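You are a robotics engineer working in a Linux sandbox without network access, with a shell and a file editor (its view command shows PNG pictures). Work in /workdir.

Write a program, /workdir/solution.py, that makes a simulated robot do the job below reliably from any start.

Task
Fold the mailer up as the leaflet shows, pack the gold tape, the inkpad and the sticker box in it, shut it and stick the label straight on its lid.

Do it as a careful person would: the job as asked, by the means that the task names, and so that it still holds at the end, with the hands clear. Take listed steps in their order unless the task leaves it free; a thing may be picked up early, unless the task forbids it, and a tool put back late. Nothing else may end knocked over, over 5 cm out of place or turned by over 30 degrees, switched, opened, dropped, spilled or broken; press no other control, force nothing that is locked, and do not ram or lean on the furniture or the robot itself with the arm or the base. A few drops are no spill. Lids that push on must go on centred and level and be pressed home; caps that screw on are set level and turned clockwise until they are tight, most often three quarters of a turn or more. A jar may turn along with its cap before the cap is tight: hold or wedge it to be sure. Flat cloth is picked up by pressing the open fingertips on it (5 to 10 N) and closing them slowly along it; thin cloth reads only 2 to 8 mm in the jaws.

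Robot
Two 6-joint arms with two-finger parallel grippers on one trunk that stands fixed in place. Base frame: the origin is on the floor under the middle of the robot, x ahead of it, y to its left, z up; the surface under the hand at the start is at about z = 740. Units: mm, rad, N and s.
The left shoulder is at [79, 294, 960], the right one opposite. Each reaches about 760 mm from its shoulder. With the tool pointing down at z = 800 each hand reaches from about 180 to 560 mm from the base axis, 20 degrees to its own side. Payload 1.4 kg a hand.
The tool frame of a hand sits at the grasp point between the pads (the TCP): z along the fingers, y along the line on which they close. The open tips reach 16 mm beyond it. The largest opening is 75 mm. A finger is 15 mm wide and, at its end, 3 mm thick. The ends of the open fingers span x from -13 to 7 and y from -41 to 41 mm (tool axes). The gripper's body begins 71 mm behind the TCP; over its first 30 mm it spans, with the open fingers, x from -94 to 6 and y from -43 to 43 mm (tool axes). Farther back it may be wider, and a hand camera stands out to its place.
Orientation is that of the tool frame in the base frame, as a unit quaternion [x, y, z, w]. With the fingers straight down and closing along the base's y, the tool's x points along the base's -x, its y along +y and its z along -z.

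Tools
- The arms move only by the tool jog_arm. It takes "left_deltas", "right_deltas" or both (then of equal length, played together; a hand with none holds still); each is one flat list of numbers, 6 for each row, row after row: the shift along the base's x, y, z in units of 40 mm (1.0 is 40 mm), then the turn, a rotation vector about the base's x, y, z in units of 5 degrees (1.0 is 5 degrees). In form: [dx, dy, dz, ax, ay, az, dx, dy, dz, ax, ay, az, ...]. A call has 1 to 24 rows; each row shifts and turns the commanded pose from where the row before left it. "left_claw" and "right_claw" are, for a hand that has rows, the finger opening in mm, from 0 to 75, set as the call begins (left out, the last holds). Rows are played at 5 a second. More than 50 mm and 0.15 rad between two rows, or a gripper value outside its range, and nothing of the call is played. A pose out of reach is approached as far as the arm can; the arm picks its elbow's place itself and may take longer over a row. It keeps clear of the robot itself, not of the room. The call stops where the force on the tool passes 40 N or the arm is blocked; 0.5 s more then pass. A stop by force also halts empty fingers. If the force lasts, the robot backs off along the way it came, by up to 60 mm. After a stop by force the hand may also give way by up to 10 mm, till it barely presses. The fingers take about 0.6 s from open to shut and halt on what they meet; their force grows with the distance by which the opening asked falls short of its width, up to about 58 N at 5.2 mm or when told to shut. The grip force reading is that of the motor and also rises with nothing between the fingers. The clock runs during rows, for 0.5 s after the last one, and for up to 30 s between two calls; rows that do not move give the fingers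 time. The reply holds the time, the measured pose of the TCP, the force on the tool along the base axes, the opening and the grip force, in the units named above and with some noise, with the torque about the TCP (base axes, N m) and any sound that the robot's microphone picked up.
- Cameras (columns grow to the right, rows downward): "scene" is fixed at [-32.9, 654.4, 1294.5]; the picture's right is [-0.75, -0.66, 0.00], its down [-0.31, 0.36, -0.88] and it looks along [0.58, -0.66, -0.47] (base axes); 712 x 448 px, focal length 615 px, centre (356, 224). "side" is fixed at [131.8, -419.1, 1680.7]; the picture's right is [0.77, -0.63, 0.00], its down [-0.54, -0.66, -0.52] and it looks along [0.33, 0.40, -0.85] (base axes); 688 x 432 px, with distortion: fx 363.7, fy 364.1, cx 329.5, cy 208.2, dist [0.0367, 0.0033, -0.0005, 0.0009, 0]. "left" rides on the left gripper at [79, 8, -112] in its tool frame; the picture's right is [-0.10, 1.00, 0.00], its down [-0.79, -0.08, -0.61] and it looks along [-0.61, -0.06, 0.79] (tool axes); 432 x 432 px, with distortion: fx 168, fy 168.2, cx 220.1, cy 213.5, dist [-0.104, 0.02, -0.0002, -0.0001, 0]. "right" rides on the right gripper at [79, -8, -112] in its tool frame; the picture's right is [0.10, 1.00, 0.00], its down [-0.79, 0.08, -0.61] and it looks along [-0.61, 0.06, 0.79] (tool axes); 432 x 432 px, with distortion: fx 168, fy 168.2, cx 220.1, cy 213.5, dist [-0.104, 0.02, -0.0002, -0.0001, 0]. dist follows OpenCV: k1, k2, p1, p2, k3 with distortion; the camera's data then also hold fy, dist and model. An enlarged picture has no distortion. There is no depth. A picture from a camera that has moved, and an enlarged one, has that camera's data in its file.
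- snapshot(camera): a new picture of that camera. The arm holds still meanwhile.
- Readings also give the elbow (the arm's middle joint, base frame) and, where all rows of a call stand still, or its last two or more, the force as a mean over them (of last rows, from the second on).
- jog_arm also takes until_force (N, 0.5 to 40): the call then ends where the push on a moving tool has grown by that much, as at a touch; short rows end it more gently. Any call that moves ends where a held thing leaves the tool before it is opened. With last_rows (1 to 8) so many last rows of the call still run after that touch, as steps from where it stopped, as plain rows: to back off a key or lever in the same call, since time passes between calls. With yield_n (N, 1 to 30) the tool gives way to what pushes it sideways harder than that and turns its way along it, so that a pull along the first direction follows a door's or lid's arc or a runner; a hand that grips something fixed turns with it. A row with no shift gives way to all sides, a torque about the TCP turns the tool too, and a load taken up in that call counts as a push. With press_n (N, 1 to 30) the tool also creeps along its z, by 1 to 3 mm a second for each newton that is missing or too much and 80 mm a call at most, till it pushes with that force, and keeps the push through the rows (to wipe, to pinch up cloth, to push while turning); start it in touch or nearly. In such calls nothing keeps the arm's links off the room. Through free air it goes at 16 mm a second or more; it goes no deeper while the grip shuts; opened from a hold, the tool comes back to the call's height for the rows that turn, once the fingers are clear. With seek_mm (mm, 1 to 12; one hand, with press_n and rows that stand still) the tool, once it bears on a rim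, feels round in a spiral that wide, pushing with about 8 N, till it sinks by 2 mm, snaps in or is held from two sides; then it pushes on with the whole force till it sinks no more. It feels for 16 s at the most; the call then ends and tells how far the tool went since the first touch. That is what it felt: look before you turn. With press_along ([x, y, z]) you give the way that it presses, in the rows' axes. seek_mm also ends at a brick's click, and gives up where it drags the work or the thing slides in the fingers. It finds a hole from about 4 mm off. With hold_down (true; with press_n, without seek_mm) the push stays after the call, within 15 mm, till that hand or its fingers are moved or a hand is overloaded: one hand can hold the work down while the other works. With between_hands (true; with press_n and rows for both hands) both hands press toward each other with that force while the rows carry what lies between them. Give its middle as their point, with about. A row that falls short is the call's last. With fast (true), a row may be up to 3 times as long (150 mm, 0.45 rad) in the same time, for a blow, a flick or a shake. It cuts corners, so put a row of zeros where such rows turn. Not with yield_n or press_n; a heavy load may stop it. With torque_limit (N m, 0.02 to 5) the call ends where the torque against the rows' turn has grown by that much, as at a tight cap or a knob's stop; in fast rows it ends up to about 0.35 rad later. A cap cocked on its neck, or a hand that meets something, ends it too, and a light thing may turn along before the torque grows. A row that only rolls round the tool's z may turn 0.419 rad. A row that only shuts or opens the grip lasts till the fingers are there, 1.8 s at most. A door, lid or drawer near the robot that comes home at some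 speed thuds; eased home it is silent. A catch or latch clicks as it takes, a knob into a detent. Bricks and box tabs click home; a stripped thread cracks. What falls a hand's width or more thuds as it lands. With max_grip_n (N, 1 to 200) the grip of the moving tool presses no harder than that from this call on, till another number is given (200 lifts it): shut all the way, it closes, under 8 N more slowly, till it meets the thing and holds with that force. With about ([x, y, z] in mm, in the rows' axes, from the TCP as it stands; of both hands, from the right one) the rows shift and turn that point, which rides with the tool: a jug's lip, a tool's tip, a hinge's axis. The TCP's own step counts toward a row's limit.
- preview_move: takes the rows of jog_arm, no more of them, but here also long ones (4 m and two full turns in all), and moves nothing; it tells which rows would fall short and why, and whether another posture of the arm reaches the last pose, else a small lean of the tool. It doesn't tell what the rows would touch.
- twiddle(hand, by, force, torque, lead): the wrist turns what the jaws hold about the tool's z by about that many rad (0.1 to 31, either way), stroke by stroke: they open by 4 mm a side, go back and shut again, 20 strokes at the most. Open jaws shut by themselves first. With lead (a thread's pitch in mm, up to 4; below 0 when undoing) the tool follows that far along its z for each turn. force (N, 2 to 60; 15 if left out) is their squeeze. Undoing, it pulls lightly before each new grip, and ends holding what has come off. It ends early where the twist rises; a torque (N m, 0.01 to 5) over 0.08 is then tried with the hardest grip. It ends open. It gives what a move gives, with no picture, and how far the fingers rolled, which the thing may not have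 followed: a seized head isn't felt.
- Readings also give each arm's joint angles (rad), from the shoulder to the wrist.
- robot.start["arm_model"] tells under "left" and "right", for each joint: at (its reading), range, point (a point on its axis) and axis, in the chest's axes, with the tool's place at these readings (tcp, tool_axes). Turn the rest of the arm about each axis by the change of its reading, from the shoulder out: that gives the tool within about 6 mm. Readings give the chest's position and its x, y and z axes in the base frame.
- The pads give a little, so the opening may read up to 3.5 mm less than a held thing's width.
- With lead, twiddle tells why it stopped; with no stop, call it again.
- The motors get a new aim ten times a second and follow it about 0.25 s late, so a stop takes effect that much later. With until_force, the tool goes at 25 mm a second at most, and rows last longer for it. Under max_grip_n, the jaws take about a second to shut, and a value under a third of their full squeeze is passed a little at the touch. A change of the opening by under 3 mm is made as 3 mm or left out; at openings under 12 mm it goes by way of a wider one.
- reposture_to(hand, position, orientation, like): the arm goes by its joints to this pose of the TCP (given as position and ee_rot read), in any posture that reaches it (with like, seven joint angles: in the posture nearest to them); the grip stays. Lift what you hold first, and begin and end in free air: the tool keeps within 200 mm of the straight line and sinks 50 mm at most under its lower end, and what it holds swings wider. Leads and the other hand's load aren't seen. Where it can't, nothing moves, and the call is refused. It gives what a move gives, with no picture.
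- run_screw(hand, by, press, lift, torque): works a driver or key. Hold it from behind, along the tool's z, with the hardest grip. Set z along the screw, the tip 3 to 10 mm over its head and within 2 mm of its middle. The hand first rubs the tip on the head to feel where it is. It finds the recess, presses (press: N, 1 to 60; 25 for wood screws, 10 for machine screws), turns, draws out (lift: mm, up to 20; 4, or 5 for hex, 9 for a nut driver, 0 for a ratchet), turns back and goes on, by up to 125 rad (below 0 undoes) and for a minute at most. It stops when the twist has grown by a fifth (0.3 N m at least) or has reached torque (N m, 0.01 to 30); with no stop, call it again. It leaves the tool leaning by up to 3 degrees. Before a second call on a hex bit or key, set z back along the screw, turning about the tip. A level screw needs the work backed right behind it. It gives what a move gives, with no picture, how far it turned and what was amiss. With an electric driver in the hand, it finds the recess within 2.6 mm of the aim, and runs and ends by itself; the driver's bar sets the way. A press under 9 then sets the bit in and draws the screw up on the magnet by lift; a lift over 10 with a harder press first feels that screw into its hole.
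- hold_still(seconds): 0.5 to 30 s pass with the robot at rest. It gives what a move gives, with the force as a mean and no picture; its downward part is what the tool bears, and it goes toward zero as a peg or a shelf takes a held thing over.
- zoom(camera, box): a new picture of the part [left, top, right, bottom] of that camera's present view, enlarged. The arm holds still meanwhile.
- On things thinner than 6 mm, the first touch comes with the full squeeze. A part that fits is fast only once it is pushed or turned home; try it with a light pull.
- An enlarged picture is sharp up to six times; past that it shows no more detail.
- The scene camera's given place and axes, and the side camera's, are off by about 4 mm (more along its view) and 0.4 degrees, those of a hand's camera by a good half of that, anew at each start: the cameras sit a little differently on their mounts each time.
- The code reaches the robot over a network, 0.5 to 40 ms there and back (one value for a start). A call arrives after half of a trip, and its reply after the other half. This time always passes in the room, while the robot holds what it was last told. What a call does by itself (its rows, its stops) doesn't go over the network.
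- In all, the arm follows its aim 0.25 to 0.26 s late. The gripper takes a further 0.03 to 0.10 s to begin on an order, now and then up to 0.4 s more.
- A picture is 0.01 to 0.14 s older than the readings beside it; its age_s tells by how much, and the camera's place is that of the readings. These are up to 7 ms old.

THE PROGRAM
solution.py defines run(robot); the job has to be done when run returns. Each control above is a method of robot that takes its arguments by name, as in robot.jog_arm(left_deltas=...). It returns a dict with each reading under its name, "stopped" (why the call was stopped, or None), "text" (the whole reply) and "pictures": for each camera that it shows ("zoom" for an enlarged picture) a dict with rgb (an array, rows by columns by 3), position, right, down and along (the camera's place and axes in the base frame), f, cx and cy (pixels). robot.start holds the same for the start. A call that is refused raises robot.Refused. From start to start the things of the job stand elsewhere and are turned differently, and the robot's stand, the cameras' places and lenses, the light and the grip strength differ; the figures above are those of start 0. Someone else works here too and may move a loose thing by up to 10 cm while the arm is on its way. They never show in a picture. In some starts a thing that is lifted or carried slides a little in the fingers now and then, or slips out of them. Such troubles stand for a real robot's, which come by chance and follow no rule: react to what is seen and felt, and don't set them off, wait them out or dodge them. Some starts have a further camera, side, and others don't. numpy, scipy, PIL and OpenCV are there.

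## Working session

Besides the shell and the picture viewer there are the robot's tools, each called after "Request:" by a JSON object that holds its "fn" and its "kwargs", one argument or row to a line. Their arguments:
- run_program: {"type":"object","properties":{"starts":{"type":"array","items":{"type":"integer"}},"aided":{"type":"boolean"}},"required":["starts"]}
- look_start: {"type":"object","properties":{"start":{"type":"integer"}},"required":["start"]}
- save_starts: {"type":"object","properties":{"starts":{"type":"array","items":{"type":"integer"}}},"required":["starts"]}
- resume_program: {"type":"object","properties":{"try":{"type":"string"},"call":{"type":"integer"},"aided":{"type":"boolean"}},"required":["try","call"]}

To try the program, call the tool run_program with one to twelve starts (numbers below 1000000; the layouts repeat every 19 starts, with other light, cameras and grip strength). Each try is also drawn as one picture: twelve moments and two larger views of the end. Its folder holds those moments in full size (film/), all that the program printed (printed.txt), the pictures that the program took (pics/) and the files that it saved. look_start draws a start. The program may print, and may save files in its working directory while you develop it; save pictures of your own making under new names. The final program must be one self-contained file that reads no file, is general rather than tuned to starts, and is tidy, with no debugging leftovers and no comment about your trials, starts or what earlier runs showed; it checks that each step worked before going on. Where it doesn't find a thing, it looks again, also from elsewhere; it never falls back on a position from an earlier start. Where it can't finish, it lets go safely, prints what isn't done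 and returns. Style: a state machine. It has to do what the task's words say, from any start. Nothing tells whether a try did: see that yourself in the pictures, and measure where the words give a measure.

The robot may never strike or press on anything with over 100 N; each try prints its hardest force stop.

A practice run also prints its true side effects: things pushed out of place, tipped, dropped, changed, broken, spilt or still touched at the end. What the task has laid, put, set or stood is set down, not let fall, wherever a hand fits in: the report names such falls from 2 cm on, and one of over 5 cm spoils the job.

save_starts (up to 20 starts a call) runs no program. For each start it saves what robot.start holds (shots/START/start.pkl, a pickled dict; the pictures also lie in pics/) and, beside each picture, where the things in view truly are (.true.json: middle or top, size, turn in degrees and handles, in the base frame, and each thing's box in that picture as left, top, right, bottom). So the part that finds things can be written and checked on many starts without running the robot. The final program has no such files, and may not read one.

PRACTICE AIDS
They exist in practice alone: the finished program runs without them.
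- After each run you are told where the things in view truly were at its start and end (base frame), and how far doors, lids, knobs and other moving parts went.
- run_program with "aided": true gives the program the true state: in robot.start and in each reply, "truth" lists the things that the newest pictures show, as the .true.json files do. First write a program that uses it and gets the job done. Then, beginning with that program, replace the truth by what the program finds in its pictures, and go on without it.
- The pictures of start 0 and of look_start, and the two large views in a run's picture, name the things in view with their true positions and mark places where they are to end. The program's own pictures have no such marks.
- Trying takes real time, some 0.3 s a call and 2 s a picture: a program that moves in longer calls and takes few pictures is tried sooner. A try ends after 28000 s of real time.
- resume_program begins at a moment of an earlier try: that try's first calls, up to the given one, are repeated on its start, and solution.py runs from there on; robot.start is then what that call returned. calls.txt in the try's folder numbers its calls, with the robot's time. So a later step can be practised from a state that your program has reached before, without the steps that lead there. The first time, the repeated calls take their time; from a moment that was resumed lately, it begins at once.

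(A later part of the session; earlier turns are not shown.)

Request:
{"fn": "run_program", "kwargs": {
  "starts": [0,1,3,5,10,16,23,31],
  "aided": true
}}

```text
start 0: the program ran to its end; ended at 864 s after 505 calls; force stops 0; side effects: none; picture: runs/089_start0/film.png
truly, at the start (base frame, mm): mailer middle [474.0, -51.0, 753.0], turned -84.0 degrees; gold tape middle [622.0, 376.0, 760.0], turned 85.0 degrees; mailer inside top [478.0, -50.0, 755.0], turned -84.0 degrees; inkpad middle [671.0, 239.0, 760.0], turned -163.0 degrees; sticker box middle [672.0, 169.0, 760.0], turned 176.0 degrees; label middle [552.0, -279.0, 827.0], turned -89.0 degrees; mailer left inner wall middle [457.0, 122.0, 753.0], turned to -0.0 degrees (shut 90.0, open 0.0); mailer left front ear middle [388.0, 51.0, 753.0], turned to -0.0 degrees (shut 90.0, open 0.0); mailer left wall top middle [460.0, 94.0, 753.0], turned to -0.0 degrees (shut 90.0, open 0.0); mailer left outer wall middle [462.0, 65.0, 753.0], turned to 0.0 degrees (shut 90.0, open 0.0); mailer left back ear middle [538.0, 66.0, 753.0], turned to 0.0 degrees (shut 90.0, open 0.0); blue project board middle [516.0, 10.0, 746.0], turned -89.0 degrees; mailer front wall middle [397.0, -58.0, 753.0], turned to 0.0 degrees (shut 90.0, open 0.0); mailer right front ear middle [409.0, -167.0, 753.0], turned to -0.0 degrees (shut 90.0, open 0.0); mailer right inner wall middle [490.0, -223.0, 753.0], turned to -0.0 degrees (shut 90.0, open 0.0); mailer left lid wing middle [617.0, 61.0, 753.0], turned to 0.0 degrees (shut 90.0, open 0.0)
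truly, at the end (base frame, mm): mailer middle [458.0, 17.0, 753.0], turned -50.0 degrees; gold tape middle [622.0, 376.0, 760.0], turned 85.0 degrees; mailer inside top [461.0, 20.0, 755.0], turned -50.0 degrees; inkpad middle [495.0, -29.0, 763.0], turned 131.0 degrees; sticker box middle [462.0, 8.0, 763.0], turned -140.0 degrees; label middle [552.0, -280.0, 827.0], turned -89.0 degrees; mailer left lid wing middle [433.0, 125.0, 855.0], turned to 1.3 degrees (shut 90.0, open 0.0); mailer left wall top middle [401.0, 84.0, 805.0], turned to 89.3 degrees (shut 90.0, open 0.0); label feeder middle [607.0, -279.0, 789.0], turned -89.0 degrees; mailer left front ear middle [379.0, 65.0, 777.0], turned to 89.4 degrees (shut 90.0, open 0.0); mailer left outer wall middle [399.0, 86.0, 779.0], turned to 89.4 degrees (shut 90.0, open 0.0); mailer left inner wall middle [403.0, 81.0, 780.0], turned to 89.9 degrees (shut 90.0, open 0.0); mailer right front ear middle [493.0, -69.0, 777.0], turned to 89.4 degrees (shut 90.0, open 0.0); mailer left back ear middle [423.0, 103.0, 778.0], turned to 89.4 degrees (shut 90.0, open 0.0); mailer right wall top middle [515.0, -50.0, 804.0], turned to 90.5 degrees (shut 90.0, open 0.0); mailer right outer wall middle [517.0, -52.0, 779.0], turned to 89.4 degrees (shut 90.0, open 0.0)
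truly, parts that move: mailer left inner wall turns from 90 (shut) to 0 (open) degrees: -0 at the start, -0 to 113.1 on the way, 89.9 at the end; mailer left front ear turns from 90 (shut) to 0 (open) degrees: -0 at the start, -6.2 to 150.4 on the way, 89.4 at the end; mailer left wall top turns from 90 (shut) to 0 (open) degrees: -0 at the start, -0 to 89.3 on the way, 89.3 at the end; mailer left outer wall turns from 90 (shut) to 0 (open) degrees: 0 at the start, 0 to 91.3 on the way, 89.4 at the end; mailer left back ear turns from 90 (shut) to 0 (open) degrees: 0 at the start, -6.7 to 136.8 on the way, 89.4 at the end; mailer front wall turns from 90 (shut) to 0 (open) degrees: 0 at the start, 0 to 137.6 on the way, 90.6 at the end; mailer right front ear turns from 90 (shut) to 0 (open) degrees: -0 at the start, -6.2 to 148.8 on the way, 89.4 at the end; mailer right inner wall turns from 90 (shut) to 0 (open) degrees: -0 at the start, -0 to 110.3 on the way, 88.7 at the end
second good: the sticker box has slipped out of the fingers
second good: the sticker box is not seen in the box
second good: the left hand has no room for this
second good: the left hand has no room for this
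second good: the left hand has no room for this
Not done: second good, third good, left wing, right wing, flap, lid, peel label, stick label

start 1: the program ran to its end; ended at 1098 s after 637 calls; force stops 0; side effects: none; picture: runs/089_start1/film.png
truly, at the start (base frame, mm): mailer middle [554.0, 4.0, 753.0], turned 65.0 degrees; gold tape middle [442.0, 327.0, 760.0], turned -55.0 degrees; mailer inside top [550.0, 6.0, 755.0], turned 65.0 degrees; inkpad middle [641.0, 362.0, 760.0], turned -141.0 degrees; sticker box middle [535.0, 409.0, 760.0], turned -59.0 degrees; label middle [552.0, -266.0, 827.0], turned -86.0 degrees; mailer left lid wing middle [374.0, -21.0, 753.0], turned to 0.0 degrees (shut 90.0, open 0.0); mailer tuck flap middle [350.0, 98.0, 753.0], turned to -0.0 degrees (shut 90.0, open 0.0); mailer left back ear middle [439.0, -64.0, 753.0], turned to 0.0 degrees (shut 90.0, open 0.0); mailer right lid wing middle [455.0, 157.0, 753.0], turned to 0.0 degrees (shut 90.0, open 0.0); mailer lid middle [415.0, 68.0, 753.0], turned to -0.0 degrees (shut 90.0, open 0.0); mailer back wall middle [484.0, 36.0, 753.0], turned to -0.0 degrees (shut 90.0, open 0.0); mailer left inner wall middle [481.0, -153.0, 753.0], turned to -0.0 degrees (shut 90.0, open 0.0); mailer left wall top middle [493.0, -128.0, 753.0], turned to -0.0 degrees (shut 90.0, open 0.0); mailer left outer wall middle [505.0, -102.0, 753.0], turned to 0.0 degrees (shut 90.0, open 0.0); mailer right back ear middle [531.0, 135.0, 753.0], turned to 0.0 degrees (shut 90.0, open 0.0)
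truly, at the end (base frame, mm): mailer middle [416.0, 16.0, 753.0], turned -90.0 degrees; gold tape middle [412.0, 7.0, 763.0], turned -126.0 degrees; mailer inside top [420.0, 16.0, 755.0], turned -90.0 degrees; inkpad middle [415.0, -35.0, 763.0], turned 89.0 degrees; sticker box middle [408.0, 54.0, 763.0], turned 179.0 degrees; label middle [552.0, -266.0, 827.0], turned -86.0 degrees; mailer left wall top middle [415.0, 104.0, 805.0], turned to 89.6 degrees (shut 90.0, open 0.0); mailer right wall top middle [416.0, -72.0, 804.0], turned to 92.4 degrees (shut 90.0, open 0.0); mailer left lid wing middle [412.0, 96.0, 804.0], turned to 88.1 degrees (shut 90.0, open 0.0); mailer right lid wing middle [413.0, -64.0, 804.0], turned to 88.3 degrees (shut 90.0, open 0.0); mailer left front ear middle [386.0, 103.0, 778.0], turned to 89.4 degrees (shut 90.0, open 0.0); mailer right front ear middle [387.0, -72.0, 778.0], turned to 89.4 degrees (shut 90.0, open 0.0); mailer left outer wall middle [415.0, 107.0, 779.0], turned to 89.4 degrees (shut 90.0, open 0.0); mailer right outer wall middle [416.0, -75.0, 779.0], turned to 89.5 degrees (shut 90.0, open 0.0); mailer left inner wall middle [415.0, 100.0, 780.0], turned to 89.6 degrees (shut 90.0, open 0.0); mailer right inner wall middle [416.0, -68.0, 780.0], turned to 86.8 degrees (shut 90.0, open 0.0)
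truly, parts that move: mailer left lid wing turns from 90 (shut) to 0 (open) degrees: 0 at the start, 0 to 148 on the way, 88.1 at the end; mailer tuck flap turns from 90 (shut) to 0 (open) degrees: -0 at the start, -0 to 134 on the way, 102.2 at the end; mailer left back ear turns from 90 (shut) to 0 (open) degrees: 0 at the start, -7.1 to 137.6 on the way, 89.4 at the end; mailer right lid wing turns from 90 (shut) to 0 (open) degrees: 0 at the start, -2.9 to 149.2 on the way, 88.3 at the end; mailer lid turns from 90 (shut) to 0 (open) degrees: -0 at the start, -2.7 to 82.8 on the way, 70.1 at the end; mailer back wall turns from 90 (shut) to 0 (open) degrees: -0 at the start, -0 to 91.2 on the way, 91.2 at the end; mailer left inner wall turns from 90 (shut) to 0 (open) degrees: -0 at the start, -0 to 115.5 on the way, 89.6 at the end; mailer left wall top turns from 90 (shut) to 0 (open) degrees: -0 at the start, -0 to 89.8 on the way, 89.6 at the end
lid: the left hand cannot reach [333.  86. 858.]
flap: the right hand has no room for this
flap: the right hand has no room for this
Not done: flap, lid, peel label, stick label

start 3: the program ran to its end; ended at 752 s after 424 calls; force stops 0; side effects: none; picture: runs/089_start3/film.png
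truly, at the start (base frame, mm): mailer middle [411.0, 23.0, 753.0], turned -89.0 degrees; gold tape middle [512.0, 368.0, 760.0], turned -58.0 degrees; mailer inside top [415.0, 23.0, 755.0], turned -89.0 degrees; inkpad middle [635.0, 299.0, 760.0], turned -61.0 degrees; sticker box middle [556.0, 181.0, 760.0], turned 89.0 degrees; label middle [520.0, -266.0, 827.0], turned -89.0 degrees; mailer right front ear middle [337.0, -88.0, 753.0], turned to -0.0 degrees (shut 90.0, open 0.0); mailer front wall middle [334.0, 21.0, 753.0], turned to 0.0 degrees (shut 90.0, open 0.0); mailer right outer wall middle [413.0, -94.0, 753.0], turned to 0.0 degrees (shut 90.0, open 0.0); mailer right wall top middle [413.0, -123.0, 753.0], turned to -0.0 degrees (shut 90.0, open 0.0); mailer right inner wall middle [414.0, -151.0, 753.0], turned to -0.0 degrees (shut 90.0, open 0.0); mailer left front ear middle [334.0, 131.0, 753.0], turned to -0.0 degrees (shut 90.0, open 0.0); mailer right back ear middle [488.0, -86.0, 753.0], turned to 0.0 degrees (shut 90.0, open 0.0); mailer back wall middle [488.0, 24.0, 753.0], turned to -0.0 degrees (shut 90.0, open 0.0); blue project board middle [484.0, 24.0, 746.0], turned -89.0 degrees; mailer left outer wall middle [409.0, 139.0, 753.0], turned to 0.0 degrees (shut 90.0, open 0.0)
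truly, at the end (base frame, mm): mailer middle [391.0, 13.0, 753.0], turned -92.0 degrees; gold tape middle [512.0, 368.0, 760.0], turned -58.0 degrees; mailer inside top [395.0, 13.0, 755.0], turned -92.0 degrees; inkpad middle [635.0, 299.0, 760.0], turned -61.0 degrees; sticker box middle [561.0, 179.0, 760.0], turned 82.0 degrees; label middle [513.0, -286.0, 827.0], turned -80.0 degrees; mailer left inner wall middle [396.0, 160.0, 793.0], turned to 55.7 degrees (shut 90.0, open 0.0); mailer left wall top middle [396.0, 156.0, 767.0], turned to 18.3 degrees (shut 90.0, open 0.0); mailer right front ear middle [332.0, -95.0, 777.0], turned to -0.2 degrees (shut 90.0, open 0.0); mailer left lid wing middle [459.0, 109.0, 854.0], turned to 1.1 degrees (shut 90.0, open 0.0); mailer right inner wall middle [386.0, -161.0, 754.0], turned to 0.2 degrees (shut 90.0, open 0.0); mailer right lid wing middle [454.0, -87.0, 854.0], turned to -1.4 degrees (shut 90.0, open 0.0); mailer left front ear middle [359.0, 106.0, 781.0], turned to 77.7 degrees (shut 90.0, open 0.0); mailer right wall top middle [387.0, -133.0, 754.0], turned to 0.2 degrees (shut 90.0, open 0.0); mailer left outer wall middle [395.0, 129.0, 759.0], turned to 13.2 degrees (shut 90.0, open 0.0); mailer right outer wall middle [388.0, -104.0, 754.0], turned to 0.5 degrees (shut 90.0, open 0.0)
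truly, parts that move: mailer right front ear turns from 90 (shut) to 0 (open) degrees: -0 at the start, -0.2 to -0 on the way, -0.2 at the end; mailer front wall turns from 90 (shut) to 0 (open) degrees: 0 at the start, 0 to 132.6 on the way, 78.6 at the end; mailer right outer wall turns from 90 (shut) to 0 (open) degrees: 0 at the start, 0 to 3 on the way, 0.5 at the end; mailer right wall top turns from 90 (shut) to 0 (open) degrees: -0 at the start, -0 to 0.2 on the way, 0.2 at the end; mailer right inner wall turns from 90 (shut) to 0 (open) degrees: -0 at the start, -0 to 0.2 on the way, 0.2 at the end; mailer left front ear turns from 90 (shut) to 0 (open) degrees: -0 at the start, -0.2 to 149.3 on the way, 77.7 at the end; mailer right back ear turns from 90 (shut) to 0 (open) degrees: 0 at the start, -2.7 to 0 on the way, -1.3 at the end; mailer back wall turns from 90 (shut) to 0 (open) degrees: -0 at the start, -0 to 90.8 on the way, 75.4 at the end
raise walls: a move was stopped: out of reach
left tab: the tab has not clicked
left tab: the inner wall does not go down
left tab: the inner wall does not go down
Not done: left tab, right ears, right wall, right tab, turn box, first good, second good, third good, left wing, right wing, flap, lid, peel label, stick label

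start 5: the program ran to its end; ended at 702 s after 403 calls; force stops 0; side effects: none; picture: runs/089_start5/film.png
truly, at the start (base frame, mm): mailer middle [455.0, 77.0, 753.0], turned -89.0 degrees; gold tape middle [689.0, 394.0, 760.0], turned -66.0 degrees; mailer inside top [459.0, 77.0, 755.0], turned -89.0 degrees; inkpad middle [517.0, 363.0, 760.0], turned -118.0 degrees; sticker box middle [715.0, 229.0, 759.0], turned -28.0 degrees; label middle [563.0, -212.0, 827.0], turned -89.0 degrees; mailer right front ear middle [381.0, -34.0, 753.0], turned to -0.0 degrees (shut 90.0, open 0.0); mailer left inner wall middle [453.0, 250.0, 753.0], turned to -0.0 degrees (shut 90.0, open 0.0); mailer left front ear middle [378.0, 186.0, 753.0], turned to -0.0 degrees (shut 90.0, open 0.0); mailer left wall top middle [454.0, 222.0, 753.0], turned to -0.0 degrees (shut 90.0, open 0.0); mailer left outer wall middle [454.0, 193.0, 753.0], turned to 0.0 degrees (shut 90.0, open 0.0); mailer front wall middle [379.0, 76.0, 753.0], turned to 0.0 degrees (shut 90.0, open 0.0); mailer right outer wall middle [457.0, -40.0, 753.0], turned to 0.0 degrees (shut 90.0, open 0.0); mailer right wall top middle [457.0, -68.0, 753.0], turned to -0.0 degrees (shut 90.0, open 0.0); mailer right inner wall middle [458.0, -96.0, 753.0], turned to -0.0 degrees (shut 90.0, open 0.0); mailer left back ear middle [530.0, 187.0, 753.0], turned to 0.0 degrees (shut 90.0, open 0.0)
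truly, at the end (base frame, mm): mailer middle [401.0, 12.0, 753.0], turned -96.0 degrees; gold tape middle [689.0, 394.0, 760.0], turned -66.0 degrees; mailer inside top [405.0, 12.0, 755.0], turned -96.0 degrees; inkpad middle [517.0, 363.0, 760.0], turned -118.0 degrees; sticker box middle [720.0, 229.0, 757.0], turned -24.0 degrees; label middle [563.0, -212.0, 827.0], turned -89.0 degrees; mailer left inner wall middle [414.0, 146.0, 794.0], turned to 68.4 degrees (shut 90.0, open 0.0); mailer left wall top middle [415.0, 154.0, 769.0], turned to 31.5 degrees (shut 90.0, open 0.0); mailer right front ear middle [335.0, -92.0, 777.0], turned to -0.5 degrees (shut 90.0, open 0.0); mailer left lid wing middle [473.0, 103.0, 855.0], turned to 0.9 degrees (shut 90.0, open 0.0); mailer right inner wall middle [384.0, -161.0, 754.0], turned to 0.1 degrees (shut 90.0, open 0.0); mailer right lid wing middle [455.0, -92.0, 855.0], turned to -3.1 degrees (shut 90.0, open 0.0); mailer right wall top middle [386.0, -133.0, 754.0], turned to 0.1 degrees (shut 90.0, open 0.0); mailer left front ear middle [377.0, 102.0, 780.0], turned to 90.8 degrees (shut 90.0, open 0.0); mailer left outer wall middle [412.0, 127.0, 760.0], turned to 14.8 degrees (shut 90.0, open 0.0); mailer right outer wall middle [389.0, -104.0, 754.0], turned to 0.3 degrees (shut 90.0, open 0.0)
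truly, parts that move: mailer right front ear turns from 90 (shut) to 0 (open) degrees: -0 at the start, -8.6 to -0 on the way, -0.5 at the end; mailer left inner wall turns from 90 (shut) to 0 (open) degrees: -0 at the start, -0 to 129.3 on the way, 68.4 at the end; mailer left front ear turns from 90 (shut) to 0 (open) degrees: -0 at the start, -8.6 to 153.2 on the way, 90.8 at the end; mailer left wall top turns from 90 (shut) to 0 (open) degrees: -0 at the start, -0 to 66 on the way, 31.5 at the end; mailer left outer wall turns from 90 (shut) to 0 (open) degrees: 0 at the start, -0.1 to 91 on the way, 14.8 at the end; mailer front wall turns from 90 (shut) to 0 (open) degrees: 0 at the start, 0 to 138.7 on the way, 82.3 at the end; mailer right outer wall turns from 90 (shut) to 0 (open) degrees: 0 at the start, 0 to 2.9 on the way, 0.3 at the end; mailer right wall top turns from 90 (shut) to 0 (open) degrees: -0 at the start, -0 to 0.1 on the way, 0.1 at the end
left tab: the tab has not clicked
left tab: the tab has not clicked
left tab: the inner wall does not go down
Not done: left tab, right ears, right wall, right tab, turn box, first good, second good, third good, left wing, right wing, flap, lid, peel label, stick label

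start 10: the program ran to its end; ended at 863 s after 489 calls; force stops 0; side effects: none; picture: runs/089_start10/film.png
truly, at the start (base frame, mm): mailer middle [409.0, 106.0, 753.0], turned 176.0 degrees; gold tape middle [365.0, 300.0, 760.0], turned 92.0 degrees; mailer inside top [409.0, 102.0, 755.0], turned 176.0 degrees; inkpad middle [575.0, 373.0, 760.0], turned -93.0 degrees; sticker box middle [515.0, 427.0, 760.0], turned -103.0 degrees; label middle [407.0, -240.0, 827.0], turned -92.0 degrees; mailer right lid wing middle [300.0, -39.0, 753.0], turned to 0.0 degrees (shut 90.0, open 0.0); mailer right back ear middle [294.0, 39.0, 753.0], turned to 0.0 degrees (shut 90.0, open 0.0); mailer lid middle [398.0, -46.0, 753.0], turned to -0.0 degrees (shut 90.0, open 0.0); mailer right wall top middle [264.0, 117.0, 753.0], turned to -0.0 degrees (shut 90.0, open 0.0); mailer right outer wall middle [293.0, 115.0, 753.0], turned to 0.0 degrees (shut 90.0, open 0.0); mailer back wall middle [403.0, 29.0, 753.0], turned to -0.0 degrees (shut 90.0, open 0.0); mailer right inner wall middle [236.0, 119.0, 753.0], turned to -0.0 degrees (shut 90.0, open 0.0); mailer tuck flap middle [392.0, -117.0, 753.0], turned to -0.0 degrees (shut 90.0, open 0.0); blue project board middle [386.0, 51.0, 746.0], turned -92.0 degrees; mailer right front ear middle [306.0, 190.0, 753.0], turned to -0.0 degrees (shut 90.0, open 0.0)
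truly, at the end (base frame, mm): mailer middle [375.0, 18.0, 754.0], turned -104.0 degrees; gold tape middle [365.0, 300.0, 760.0], turned 92.0 degrees; mailer inside top [379.0, 17.0, 755.0], turned -104.0 degrees; inkpad middle [575.0, 372.0, 760.0], turned -93.0 degrees; sticker box middle [515.0, 427.0, 760.0], turned -103.0 degrees; label middle [409.0, -240.0, 827.0], turned -92.0 degrees; mailer left inner wall middle [406.0, 142.0, 791.0], turned to 67.7 degrees (shut 90.0, open 0.0); mailer right front ear middle [295.0, -75.0, 777.0], turned to -0.7 degrees (shut 90.0, open 0.0); mailer left wall top middle [409.0, 156.0, 769.0], turned to 47.8 degrees (shut 90.0, open 0.0); mailer right lid wing middle [412.0, -92.0, 855.0], turned to -1.3 degrees (shut 90.0, open 0.0); mailer left lid wing middle [459.0, 98.0, 855.0], turned to 1.3 degrees (shut 90.0, open 0.0); mailer right inner wall middle [333.0, -150.0, 754.0], turned to 0.4 degrees (shut 90.0, open 0.0); mailer right wall top middle [340.0, -123.0, 753.0], turned to 0.0 degrees (shut 90.0, open 0.0); mailer left front ear middle [364.0, 111.0, 781.0], turned to 89.1 degrees (shut 90.0, open 0.0); mailer left outer wall middle [403.0, 130.0, 760.0], turned to 14.1 degrees (shut 90.0, open 0.0); mailer right outer wall middle [347.0, -95.0, 754.0], turned to -0.0 degrees (shut 90.0, open 0.0)
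truly, parts that move: mailer right lid wing turns from 90 (shut) to 0 (open) degrees: 0 at the start, -6.9 to 2.4 on the way, -1.3 at the end; mailer right back ear turns from 90 (shut) to 0 (open) degrees: 0 at the start, -1.1 to 0.1 on the way, -1 at the end; mailer lid turns from 90 (shut) to 0 (open) degrees: -0 at the start, -0 to 11.8 on the way, 5.4 at the end; mailer right wall top turns from 90 (shut) to 0 (open) degrees: -0 at the start, -3.1 to 0.2 on the way, 0 at the end; mailer right outer wall turns from 90 (shut) to 0 (open) degrees: 0 at the start, -3.6 to 1.8 on the way, -0 at the end; mailer back wall turns from 90 (shut) to 0 (open) degrees: -0 at the start, -0 to 86.4 on the way, 74.7 at the end; mailer right inner wall turns from 90 (shut) to 0 (open) degrees: -0 at the start, -1.5 to 0.4 on the way, 0.4 at the end; mailer tuck flap turns from 90 (shut) to 0 (open) degrees: -0 at the start, -0.7 to 0.5 on the way, 0.5 at the end
left tab: the tab has not clicked
left tab: the tab has not clicked
left tab: the inner wall does not go down
Not done: left tab, right ears, right wall, right tab, turn box, first good, second good, third good, left wing, right wing, flap, lid, peel label, stick label

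start 16: the program ran to its end; ended at 1448 s after 469 calls; force stops 1, the hardest at 40 N; side effects: none; picture: runs/089_start16/film.png
truly, at the start (base frame, mm): mailer middle [422.0, 24.0, 753.0], turned -91.0 degrees; gold tape middle [677.0, 126.0, 760.0], turned 178.0 degrees; mailer inside top [426.0, 24.0, 755.0], turned -91.0 degrees; inkpad middle [628.0, 344.0, 760.0], turned 115.0 degrees; sticker box middle [613.0, 201.0, 760.0], turned 121.0 degrees; label middle [519.0, -269.0, 827.0], turned -91.0 degrees; mailer right front ear middle [343.0, -84.0, 753.0], turned to -0.0 degrees (shut 90.0, open 0.0); mailer front wall middle [345.0, 26.0, 753.0], turned to 0.0 degrees (shut 90.0, open 0.0); mailer right outer wall middle [419.0, -93.0, 753.0], turned to 0.0 degrees (shut 90.0, open 0.0); mailer left front ear middle [349.0, 135.0, 753.0], turned to -0.0 degrees (shut 90.0, open 0.0); mailer right wall top middle [418.0, -122.0, 753.0], turned to -0.0 degrees (shut 90.0, open 0.0); mailer left inner wall middle [426.0, 197.0, 753.0], turned to -0.0 degrees (shut 90.0, open 0.0); mailer right inner wall middle [417.0, -150.0, 753.0], turned to -0.0 degrees (shut 90.0, open 0.0); mailer left wall top middle [425.0, 169.0, 753.0], turned to -0.0 degrees (shut 90.0, open 0.0); mailer left outer wall middle [425.0, 140.0, 753.0], turned to 0.0 degrees (shut 90.0, open 0.0); mailer right back ear middle [495.0, -88.0, 753.0], turned to 0.0 degrees (shut 90.0, open 0.0)
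truly, at the end (base frame, mm): mailer middle [433.0, 2.0, 753.0], turned -93.0 degrees; gold tape middle [677.0, 126.0, 760.0], turned 178.0 degrees; mailer inside top [437.0, 2.0, 755.0], turned -93.0 degrees; inkpad middle [628.0, 344.0, 760.0], turned 115.0 degrees; sticker box middle [613.0, 201.0, 760.0], turned 121.0 degrees; label middle [519.0, -269.0, 827.0], turned -91.0 degrees; mailer left inner wall middle [441.0, 176.0, 754.0], turned to 0.0 degrees (shut 90.0, open 0.0); mailer right inner wall middle [424.0, -171.0, 754.0], turned to -0.0 degrees (shut 90.0, open 0.0); mailer right front ear middle [357.0, -104.0, 769.0], turned to -0.8 degrees (shut 90.0, open 0.0); mailer left front ear middle [368.0, 115.0, 769.0], turned to -0.4 degrees (shut 90.0, open 0.0); mailer left wall top middle [440.0, 148.0, 754.0], turned to -0.0 degrees (shut 90.0, open 0.0); mailer right wall top middle [425.0, -143.0, 754.0], turned to 0.0 degrees (shut 90.0, open 0.0); mailer right outer wall middle [427.0, -114.0, 753.0], turned to 0.0 degrees (shut 90.0, open 0.0); mailer left outer wall middle [438.0, 119.0, 754.0], turned to 0.0 degrees (shut 90.0, open 0.0); mailer right back ear middle [497.0, -111.0, 769.0], turned to 0.0 degrees (shut 90.0, open 0.0); mailer left back ear middle [508.0, 109.0, 769.0], turned to -1.0 degrees (shut 90.0, open 0.0)
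truly, parts that move: mailer right front ear turns from 90 (shut) to 0 (open) degrees: -0 at the start, -0.8 to -0 on the way, -0.8 at the end; mailer front wall turns from 90 (shut) to 0 (open) degrees: 0 at the start, 0 to 83.1 on the way, 40.7 at the end; mailer right outer wall turns from 90 (shut) to 0 (open) degrees: 0 at the start, 0 to 1.3 on the way, 0 at the end; mailer left front ear turns from 90 (shut) to 0 (open) degrees: -0 at the start, -0.4 to -0 on the way, -0.4 at the end; mailer right wall top turns from 90 (shut) to 0 (open) degrees: -0 at the start, -0 to -0 on the way, 0 at the end; mailer left inner wall turns from 90 (shut) to 0 (open) degrees: -0 at the start, -0 to -0 on the way, 0 at the end; mailer right inner wall turns from 90 (shut) to 0 (open) degrees: -0 at the start, -0 to -0 on the way, -0 at the end; mailer left wall top turns from 90 (shut) to 0 (open) degrees: -0 at the start, -0 to -0 on the way, -0 at the end
raise walls: a move was stopped: stopped in row 8 (left hand): the force on the tool passed its limit at 40 N (the readings are from after the stop); the commanded pose is now the measured one
arrange: the blank does not come into place
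arrange: the blank does not come into place
Not done: arrange, raise walls, front wall, back wall, left ears, left wall, left tab, right ears, right wall, right tab, turn box, first good, second good, third good, left wing, right wing, flap, lid, peel label, stick label

start 23: the program ran to its end; ended at 537 s after 442 calls; force stops 0; side effects: none; picture: runs/089_start23/film.png
truly, at the start (base frame, mm): mailer middle [262.0, -26.0, 753.0], turned -89.0 degrees; gold tape middle [516.0, 193.0, 760.0], turned 162.0 degrees; mailer inside top [266.0, -26.0, 755.0], turned -89.0 degrees; inkpad middle [422.0, 306.0, 760.0], turned -100.0 degrees; sticker box middle [480.0, 290.0, 760.0], turned 177.0 degrees; label middle [371.0, -314.0, 827.0], turned -89.0 degrees; mailer right back ear middle [340.0, -134.0, 753.0], turned to 0.0 degrees (shut 90.0, open 0.0); mailer right outer wall middle [264.0, -142.0, 753.0], turned to 0.0 degrees (shut 90.0, open 0.0); mailer back wall middle [339.0, -25.0, 753.0], turned to -0.0 degrees (shut 90.0, open 0.0); mailer right wall top middle [265.0, -171.0, 753.0], turned to -0.0 degrees (shut 90.0, open 0.0); blue project board middle [335.0, -25.0, 746.0], turned -89.0 degrees; mailer left inner wall middle [259.0, 148.0, 753.0], turned to -0.0 degrees (shut 90.0, open 0.0); mailer right lid wing middle [417.0, -121.0, 753.0], turned to 0.0 degrees (shut 90.0, open 0.0); mailer right inner wall middle [265.0, -199.0, 753.0], turned to -0.0 degrees (shut 90.0, open 0.0); mailer left back ear middle [336.0, 85.0, 753.0], turned to 0.0 degrees (shut 90.0, open 0.0); mailer left wall top middle [260.0, 120.0, 753.0], turned to -0.0 degrees (shut 90.0, open 0.0)
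truly, at the end (base frame, mm): mailer middle [288.0, 3.0, 754.0], turned -84.0 degrees; gold tape middle [516.0, 193.0, 760.0], turned 162.0 degrees; mailer inside top [292.0, 4.0, 755.0], turned -84.0 degrees; inkpad middle [422.0, 306.0, 760.0], turned -100.0 degrees; sticker box middle [480.0, 290.0, 760.0], turned 177.0 degrees; label middle [371.0, -314.0, 827.0], turned -89.0 degrees; mailer left inner wall middle [271.0, 176.0, 754.0], turned to 0.0 degrees (shut 90.0, open 0.0); mailer right inner wall middle [305.0, -169.0, 753.0], turned to 0.0 degrees (shut 90.0, open 0.0); mailer left wall top middle [274.0, 148.0, 754.0], turned to 0.0 degrees (shut 90.0, open 0.0); mailer left front ear middle [202.0, 105.0, 753.0], turned to 0.0 degrees (shut 90.0, open 0.0); mailer right wall top middle [303.0, -141.0, 754.0], turned to -0.0 degrees (shut 90.0, open 0.0); mailer left outer wall middle [277.0, 119.0, 754.0], turned to 0.0 degrees (shut 90.0, open 0.0); mailer right front ear middle [224.0, -113.0, 753.0], turned to 0.0 degrees (shut 90.0, open 0.0); mailer right outer wall middle [300.0, -113.0, 754.0], turned to -0.0 degrees (shut 90.0, open 0.0); mailer left back ear middle [353.0, 120.0, 754.0], turned to 0.0 degrees (shut 90.0, open 0.0); mailer right back ear middle [374.0, -98.0, 754.0], turned to 0.0 degrees (shut 90.0, open 0.0)
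truly, parts that move: mailer right back ear turns from 90 (shut) to 0 (open) degrees: 0 at the start, 0 to 0 on the way, 0 at the end; mailer right outer wall turns from 90 (shut) to 0 (open) degrees: 0 at the start, 0 to 0 on the way, -0 at the end; mailer back wall turns from 90 (shut) to 0 (open) degrees: -0 at the start, -0 to -0 on the way, -0 at the end; mailer right wall top turns from 90 (shut) to 0 (open) degrees: -0 at the start, -0 to -0 on the way, -0 at the end; mailer left inner wall turns from 90 (shut) to 0 (open) degrees: -0 at the start, -0 to -0 on the way, 0 at the end; mailer right lid wing turns from 90 (shut) to 0 (open) degrees: 0 at the start, 0 to 0 on the way, 0 at the end; mailer right inner wall turns from 90 (shut) to 0 (open) degrees: -0 at the start, -0 to -0 on the way, 0 at the end; mailer left back ear turns from 90 (shut) to 0 (open) degrees: 0 at the start, 0 to 0 on the way, 0 at the end
arrange: the blank does not come into place
arrange: a move was stopped: out of reach
arrange: a move was stopped: out of reach
Not done: arrange, raise walls, front wall, back wall, left ears, left wall, left tab, right ears, right wall, right tab, turn box, first good, second good, third good, left wing, right wing, flap, lid, peel label, stick label

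start 31: the program ran to its end; ended at 190 s after 115 calls; force stops 0; side effects: none; picture: runs/089_start31/film.png
truly, at the start (base frame, mm): mailer middle [298.0, 86.0, 753.0], turned -80.0 degrees; gold tape middle [523.0, 436.0, 760.0], turned 12.0 degrees; mailer inside top [302.0, 87.0, 755.0], turned -80.0 degrees; inkpad middle [418.0, 355.0, 760.0], turned -14.0 degrees; sticker box middle [348.0, 364.0, 760.0], turned -39.0 degrees; label middle [371.0, -214.0, 827.0], turned -93.0 degrees; mailer right front ear middle [244.0, -35.0, 753.0], turned to -0.0 degrees (shut 90.0, open 0.0); mailer right outer wall middle [319.0, -29.0, 753.0], turned to 0.0 degrees (shut 90.0, open 0.0); mailer right wall top middle [324.0, -57.0, 753.0], turned to -0.0 degrees (shut 90.0, open 0.0); mailer right inner wall middle [329.0, -85.0, 753.0], turned to -0.0 degrees (shut 90.0, open 0.0); mailer front wall middle [223.0, 72.0, 753.0], turned to 0.0 degrees (shut 90.0, open 0.0); mailer right back ear middle [392.0, -8.0, 753.0], turned to 0.0 degrees (shut 90.0, open 0.0); blue project board middle [355.0, 77.0, 746.0], turned -93.0 degrees; mailer back wall middle [374.0, 100.0, 753.0], turned to -0.0 degrees (shut 90.0, open 0.0); mailer right lid wing middle [467.0, 17.0, 753.0], turned to 0.0 degrees (shut 90.0, open 0.0); mailer left front ear middle [204.0, 180.0, 753.0], turned to -0.0 degrees (shut 90.0, open 0.0)
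truly, at the end (base frame, mm): mailer middle [231.0, -52.0, 754.0], turned -91.0 degrees; gold tape middle [523.0, 434.0, 760.0], turned 12.0 degrees; mailer inside top [235.0, -52.0, 755.0], turned -91.0 degrees; inkpad middle [418.0, 354.0, 760.0], turned -14.0 degrees; sticker box middle [348.0, 363.0, 760.0], turned -39.0 degrees; label middle [353.0, -256.0, 827.0], turned -75.0 degrees; mailer left inner wall middle [233.0, 121.0, 754.0], turned to 0.0 degrees (shut 90.0, open 0.0); mailer left wall top middle [233.0, 93.0, 753.0], turned to 0.0 degrees (shut 90.0, open 0.0); mailer left front ear middle [157.0, 59.0, 754.0], turned to -0.0 degrees (shut 90.0, open 0.0); mailer left outer wall middle [232.0, 65.0, 754.0], turned to -0.0 degrees (shut 90.0, open 0.0); mailer right inner wall middle [228.0, -225.0, 754.0], turned to 0.0 degrees (shut 90.0, open 0.0); mailer right wall top middle [228.0, -197.0, 753.0], turned to 0.0 degrees (shut 90.0, open 0.0); mailer right front ear middle [153.0, -161.0, 754.0], turned to 0.0 degrees (shut 90.0, open 0.0); mailer right outer wall middle [229.0, -168.0, 754.0], turned to -0.0 degrees (shut 90.0, open 0.0); mailer left back ear middle [308.0, 57.0, 754.0], turned to 0.1 degrees (shut 90.0, open 0.0); mailer right back ear middle [305.0, -163.0, 753.0], turned to -0.0 degrees (shut 90.0, open 0.0)
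truly, parts that move: mailer right front ear turns from 90 (shut) to 0 (open) degrees: -0 at the start, -0 to -0 on the way, 0 at the end; mailer right outer wall turns from 90 (shut) to 0 (open) degrees: 0 at the start, 0 to 0 on the way, -0 at the end; mailer right wall top turns from 90 (shut) to 0 (open) degrees: -0 at the start, -0 to -0 on the way, 0 at the end; mailer right inner wall turns from 90 (shut) to 0 (open) degrees: -0 at the start, -0 to -0 on the way, 0 at the end; mailer front wall turns from 90 (shut) to 0 (open) degrees: 0 at the start, 0 to 0.4 on the way, 0.4 at the end; mailer right back ear turns from 90 (shut) to 0 (open) degrees: 0 at the start, 0 to 0 on the way, -0 at the end; mailer back wall turns from 90 (shut) to 0 (open) degrees: -0 at the start, -0 to 2.6 on the way, -0 at the end; mailer right lid wing turns from 90 (shut) to 0 (open) degrees: 0 at the start, 0 to 0.1 on the way, 0.1 at the end
raise walls: a move was stopped: out of reach
arrange: a move was stopped: stopped in row 5 (right hand): the arm was blocked (hand on something outside); the commanded pose is now the measured one
arrange: a move was stopped: out of reach
Not done: arrange, raise walls, front wall, back wall, left ears, left wall, left tab, right ears, right wall, right tab, turn box, first good, second good, third good, left wing, right wing, flap, lid, peel label, stick label
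```

```bash
cd /workdir && ls src tools exp runs | head -100 | tr '\n' ' ' && wc -l src/*.py && ls runs | tail -10
```

```text
exp: an1.py an10.py an2.py an3.py an4.py an5.py an6.py an7.py an8.py an9.py cal.py col.py common.py e1.py e2.py e3.py feas.py fig.py fing.py kin.py prim.py rect.py vis0.py  runs: 002_start0 003_start14 004_start14 005_start14 006_start3 007_start3 008_start3 009_start11 009_start15 009_start22 009_start26 009_start3 009_start30 009_start31 009_start6 010_start3 011_start3 012_start3 013_start3 014_start3 015_start3 016_start3 017_start3 018_start3 019_start3 020_start3 021_start3 022_start3 023_start3 024_start3 025_start3 026_start3 027_start3 028_start3 029_start3 030_start3 031_start3 032_start3 033_start3 034_start3 035_start3 036_start3 037_start3 038_start3 039_start3 040_start3 041_start3 042_start3 043_start3 044_start3 045_start3 046_start3 047_start3 048_start3 049_start3 050_start3 051_start3 052_start3 053_start3 054_start3 055_start3 056_start3 057_start16 057_start3 058_start3 059_start3 060_start3 061_start3 062_start3 063_start3 064_start3 065_start3 066_start3 067_start3    146 src/a_base.py
   328 src/b_arm.py
   106 src/c_card.py
   404 src/d_sight.py
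    74 src/dev.py
   269 src/e_room.py
   235 src/f_skill.py
   179 src/g_bench.py
   375 src/h_job.py
   352 src/i_finish.py
    70 src/j_main.py
  2538 total
086_start3
087_start3
089_start0
089_start1
089_start10
089_start16
089_start23
089_start3
089_start31
089_start5
```

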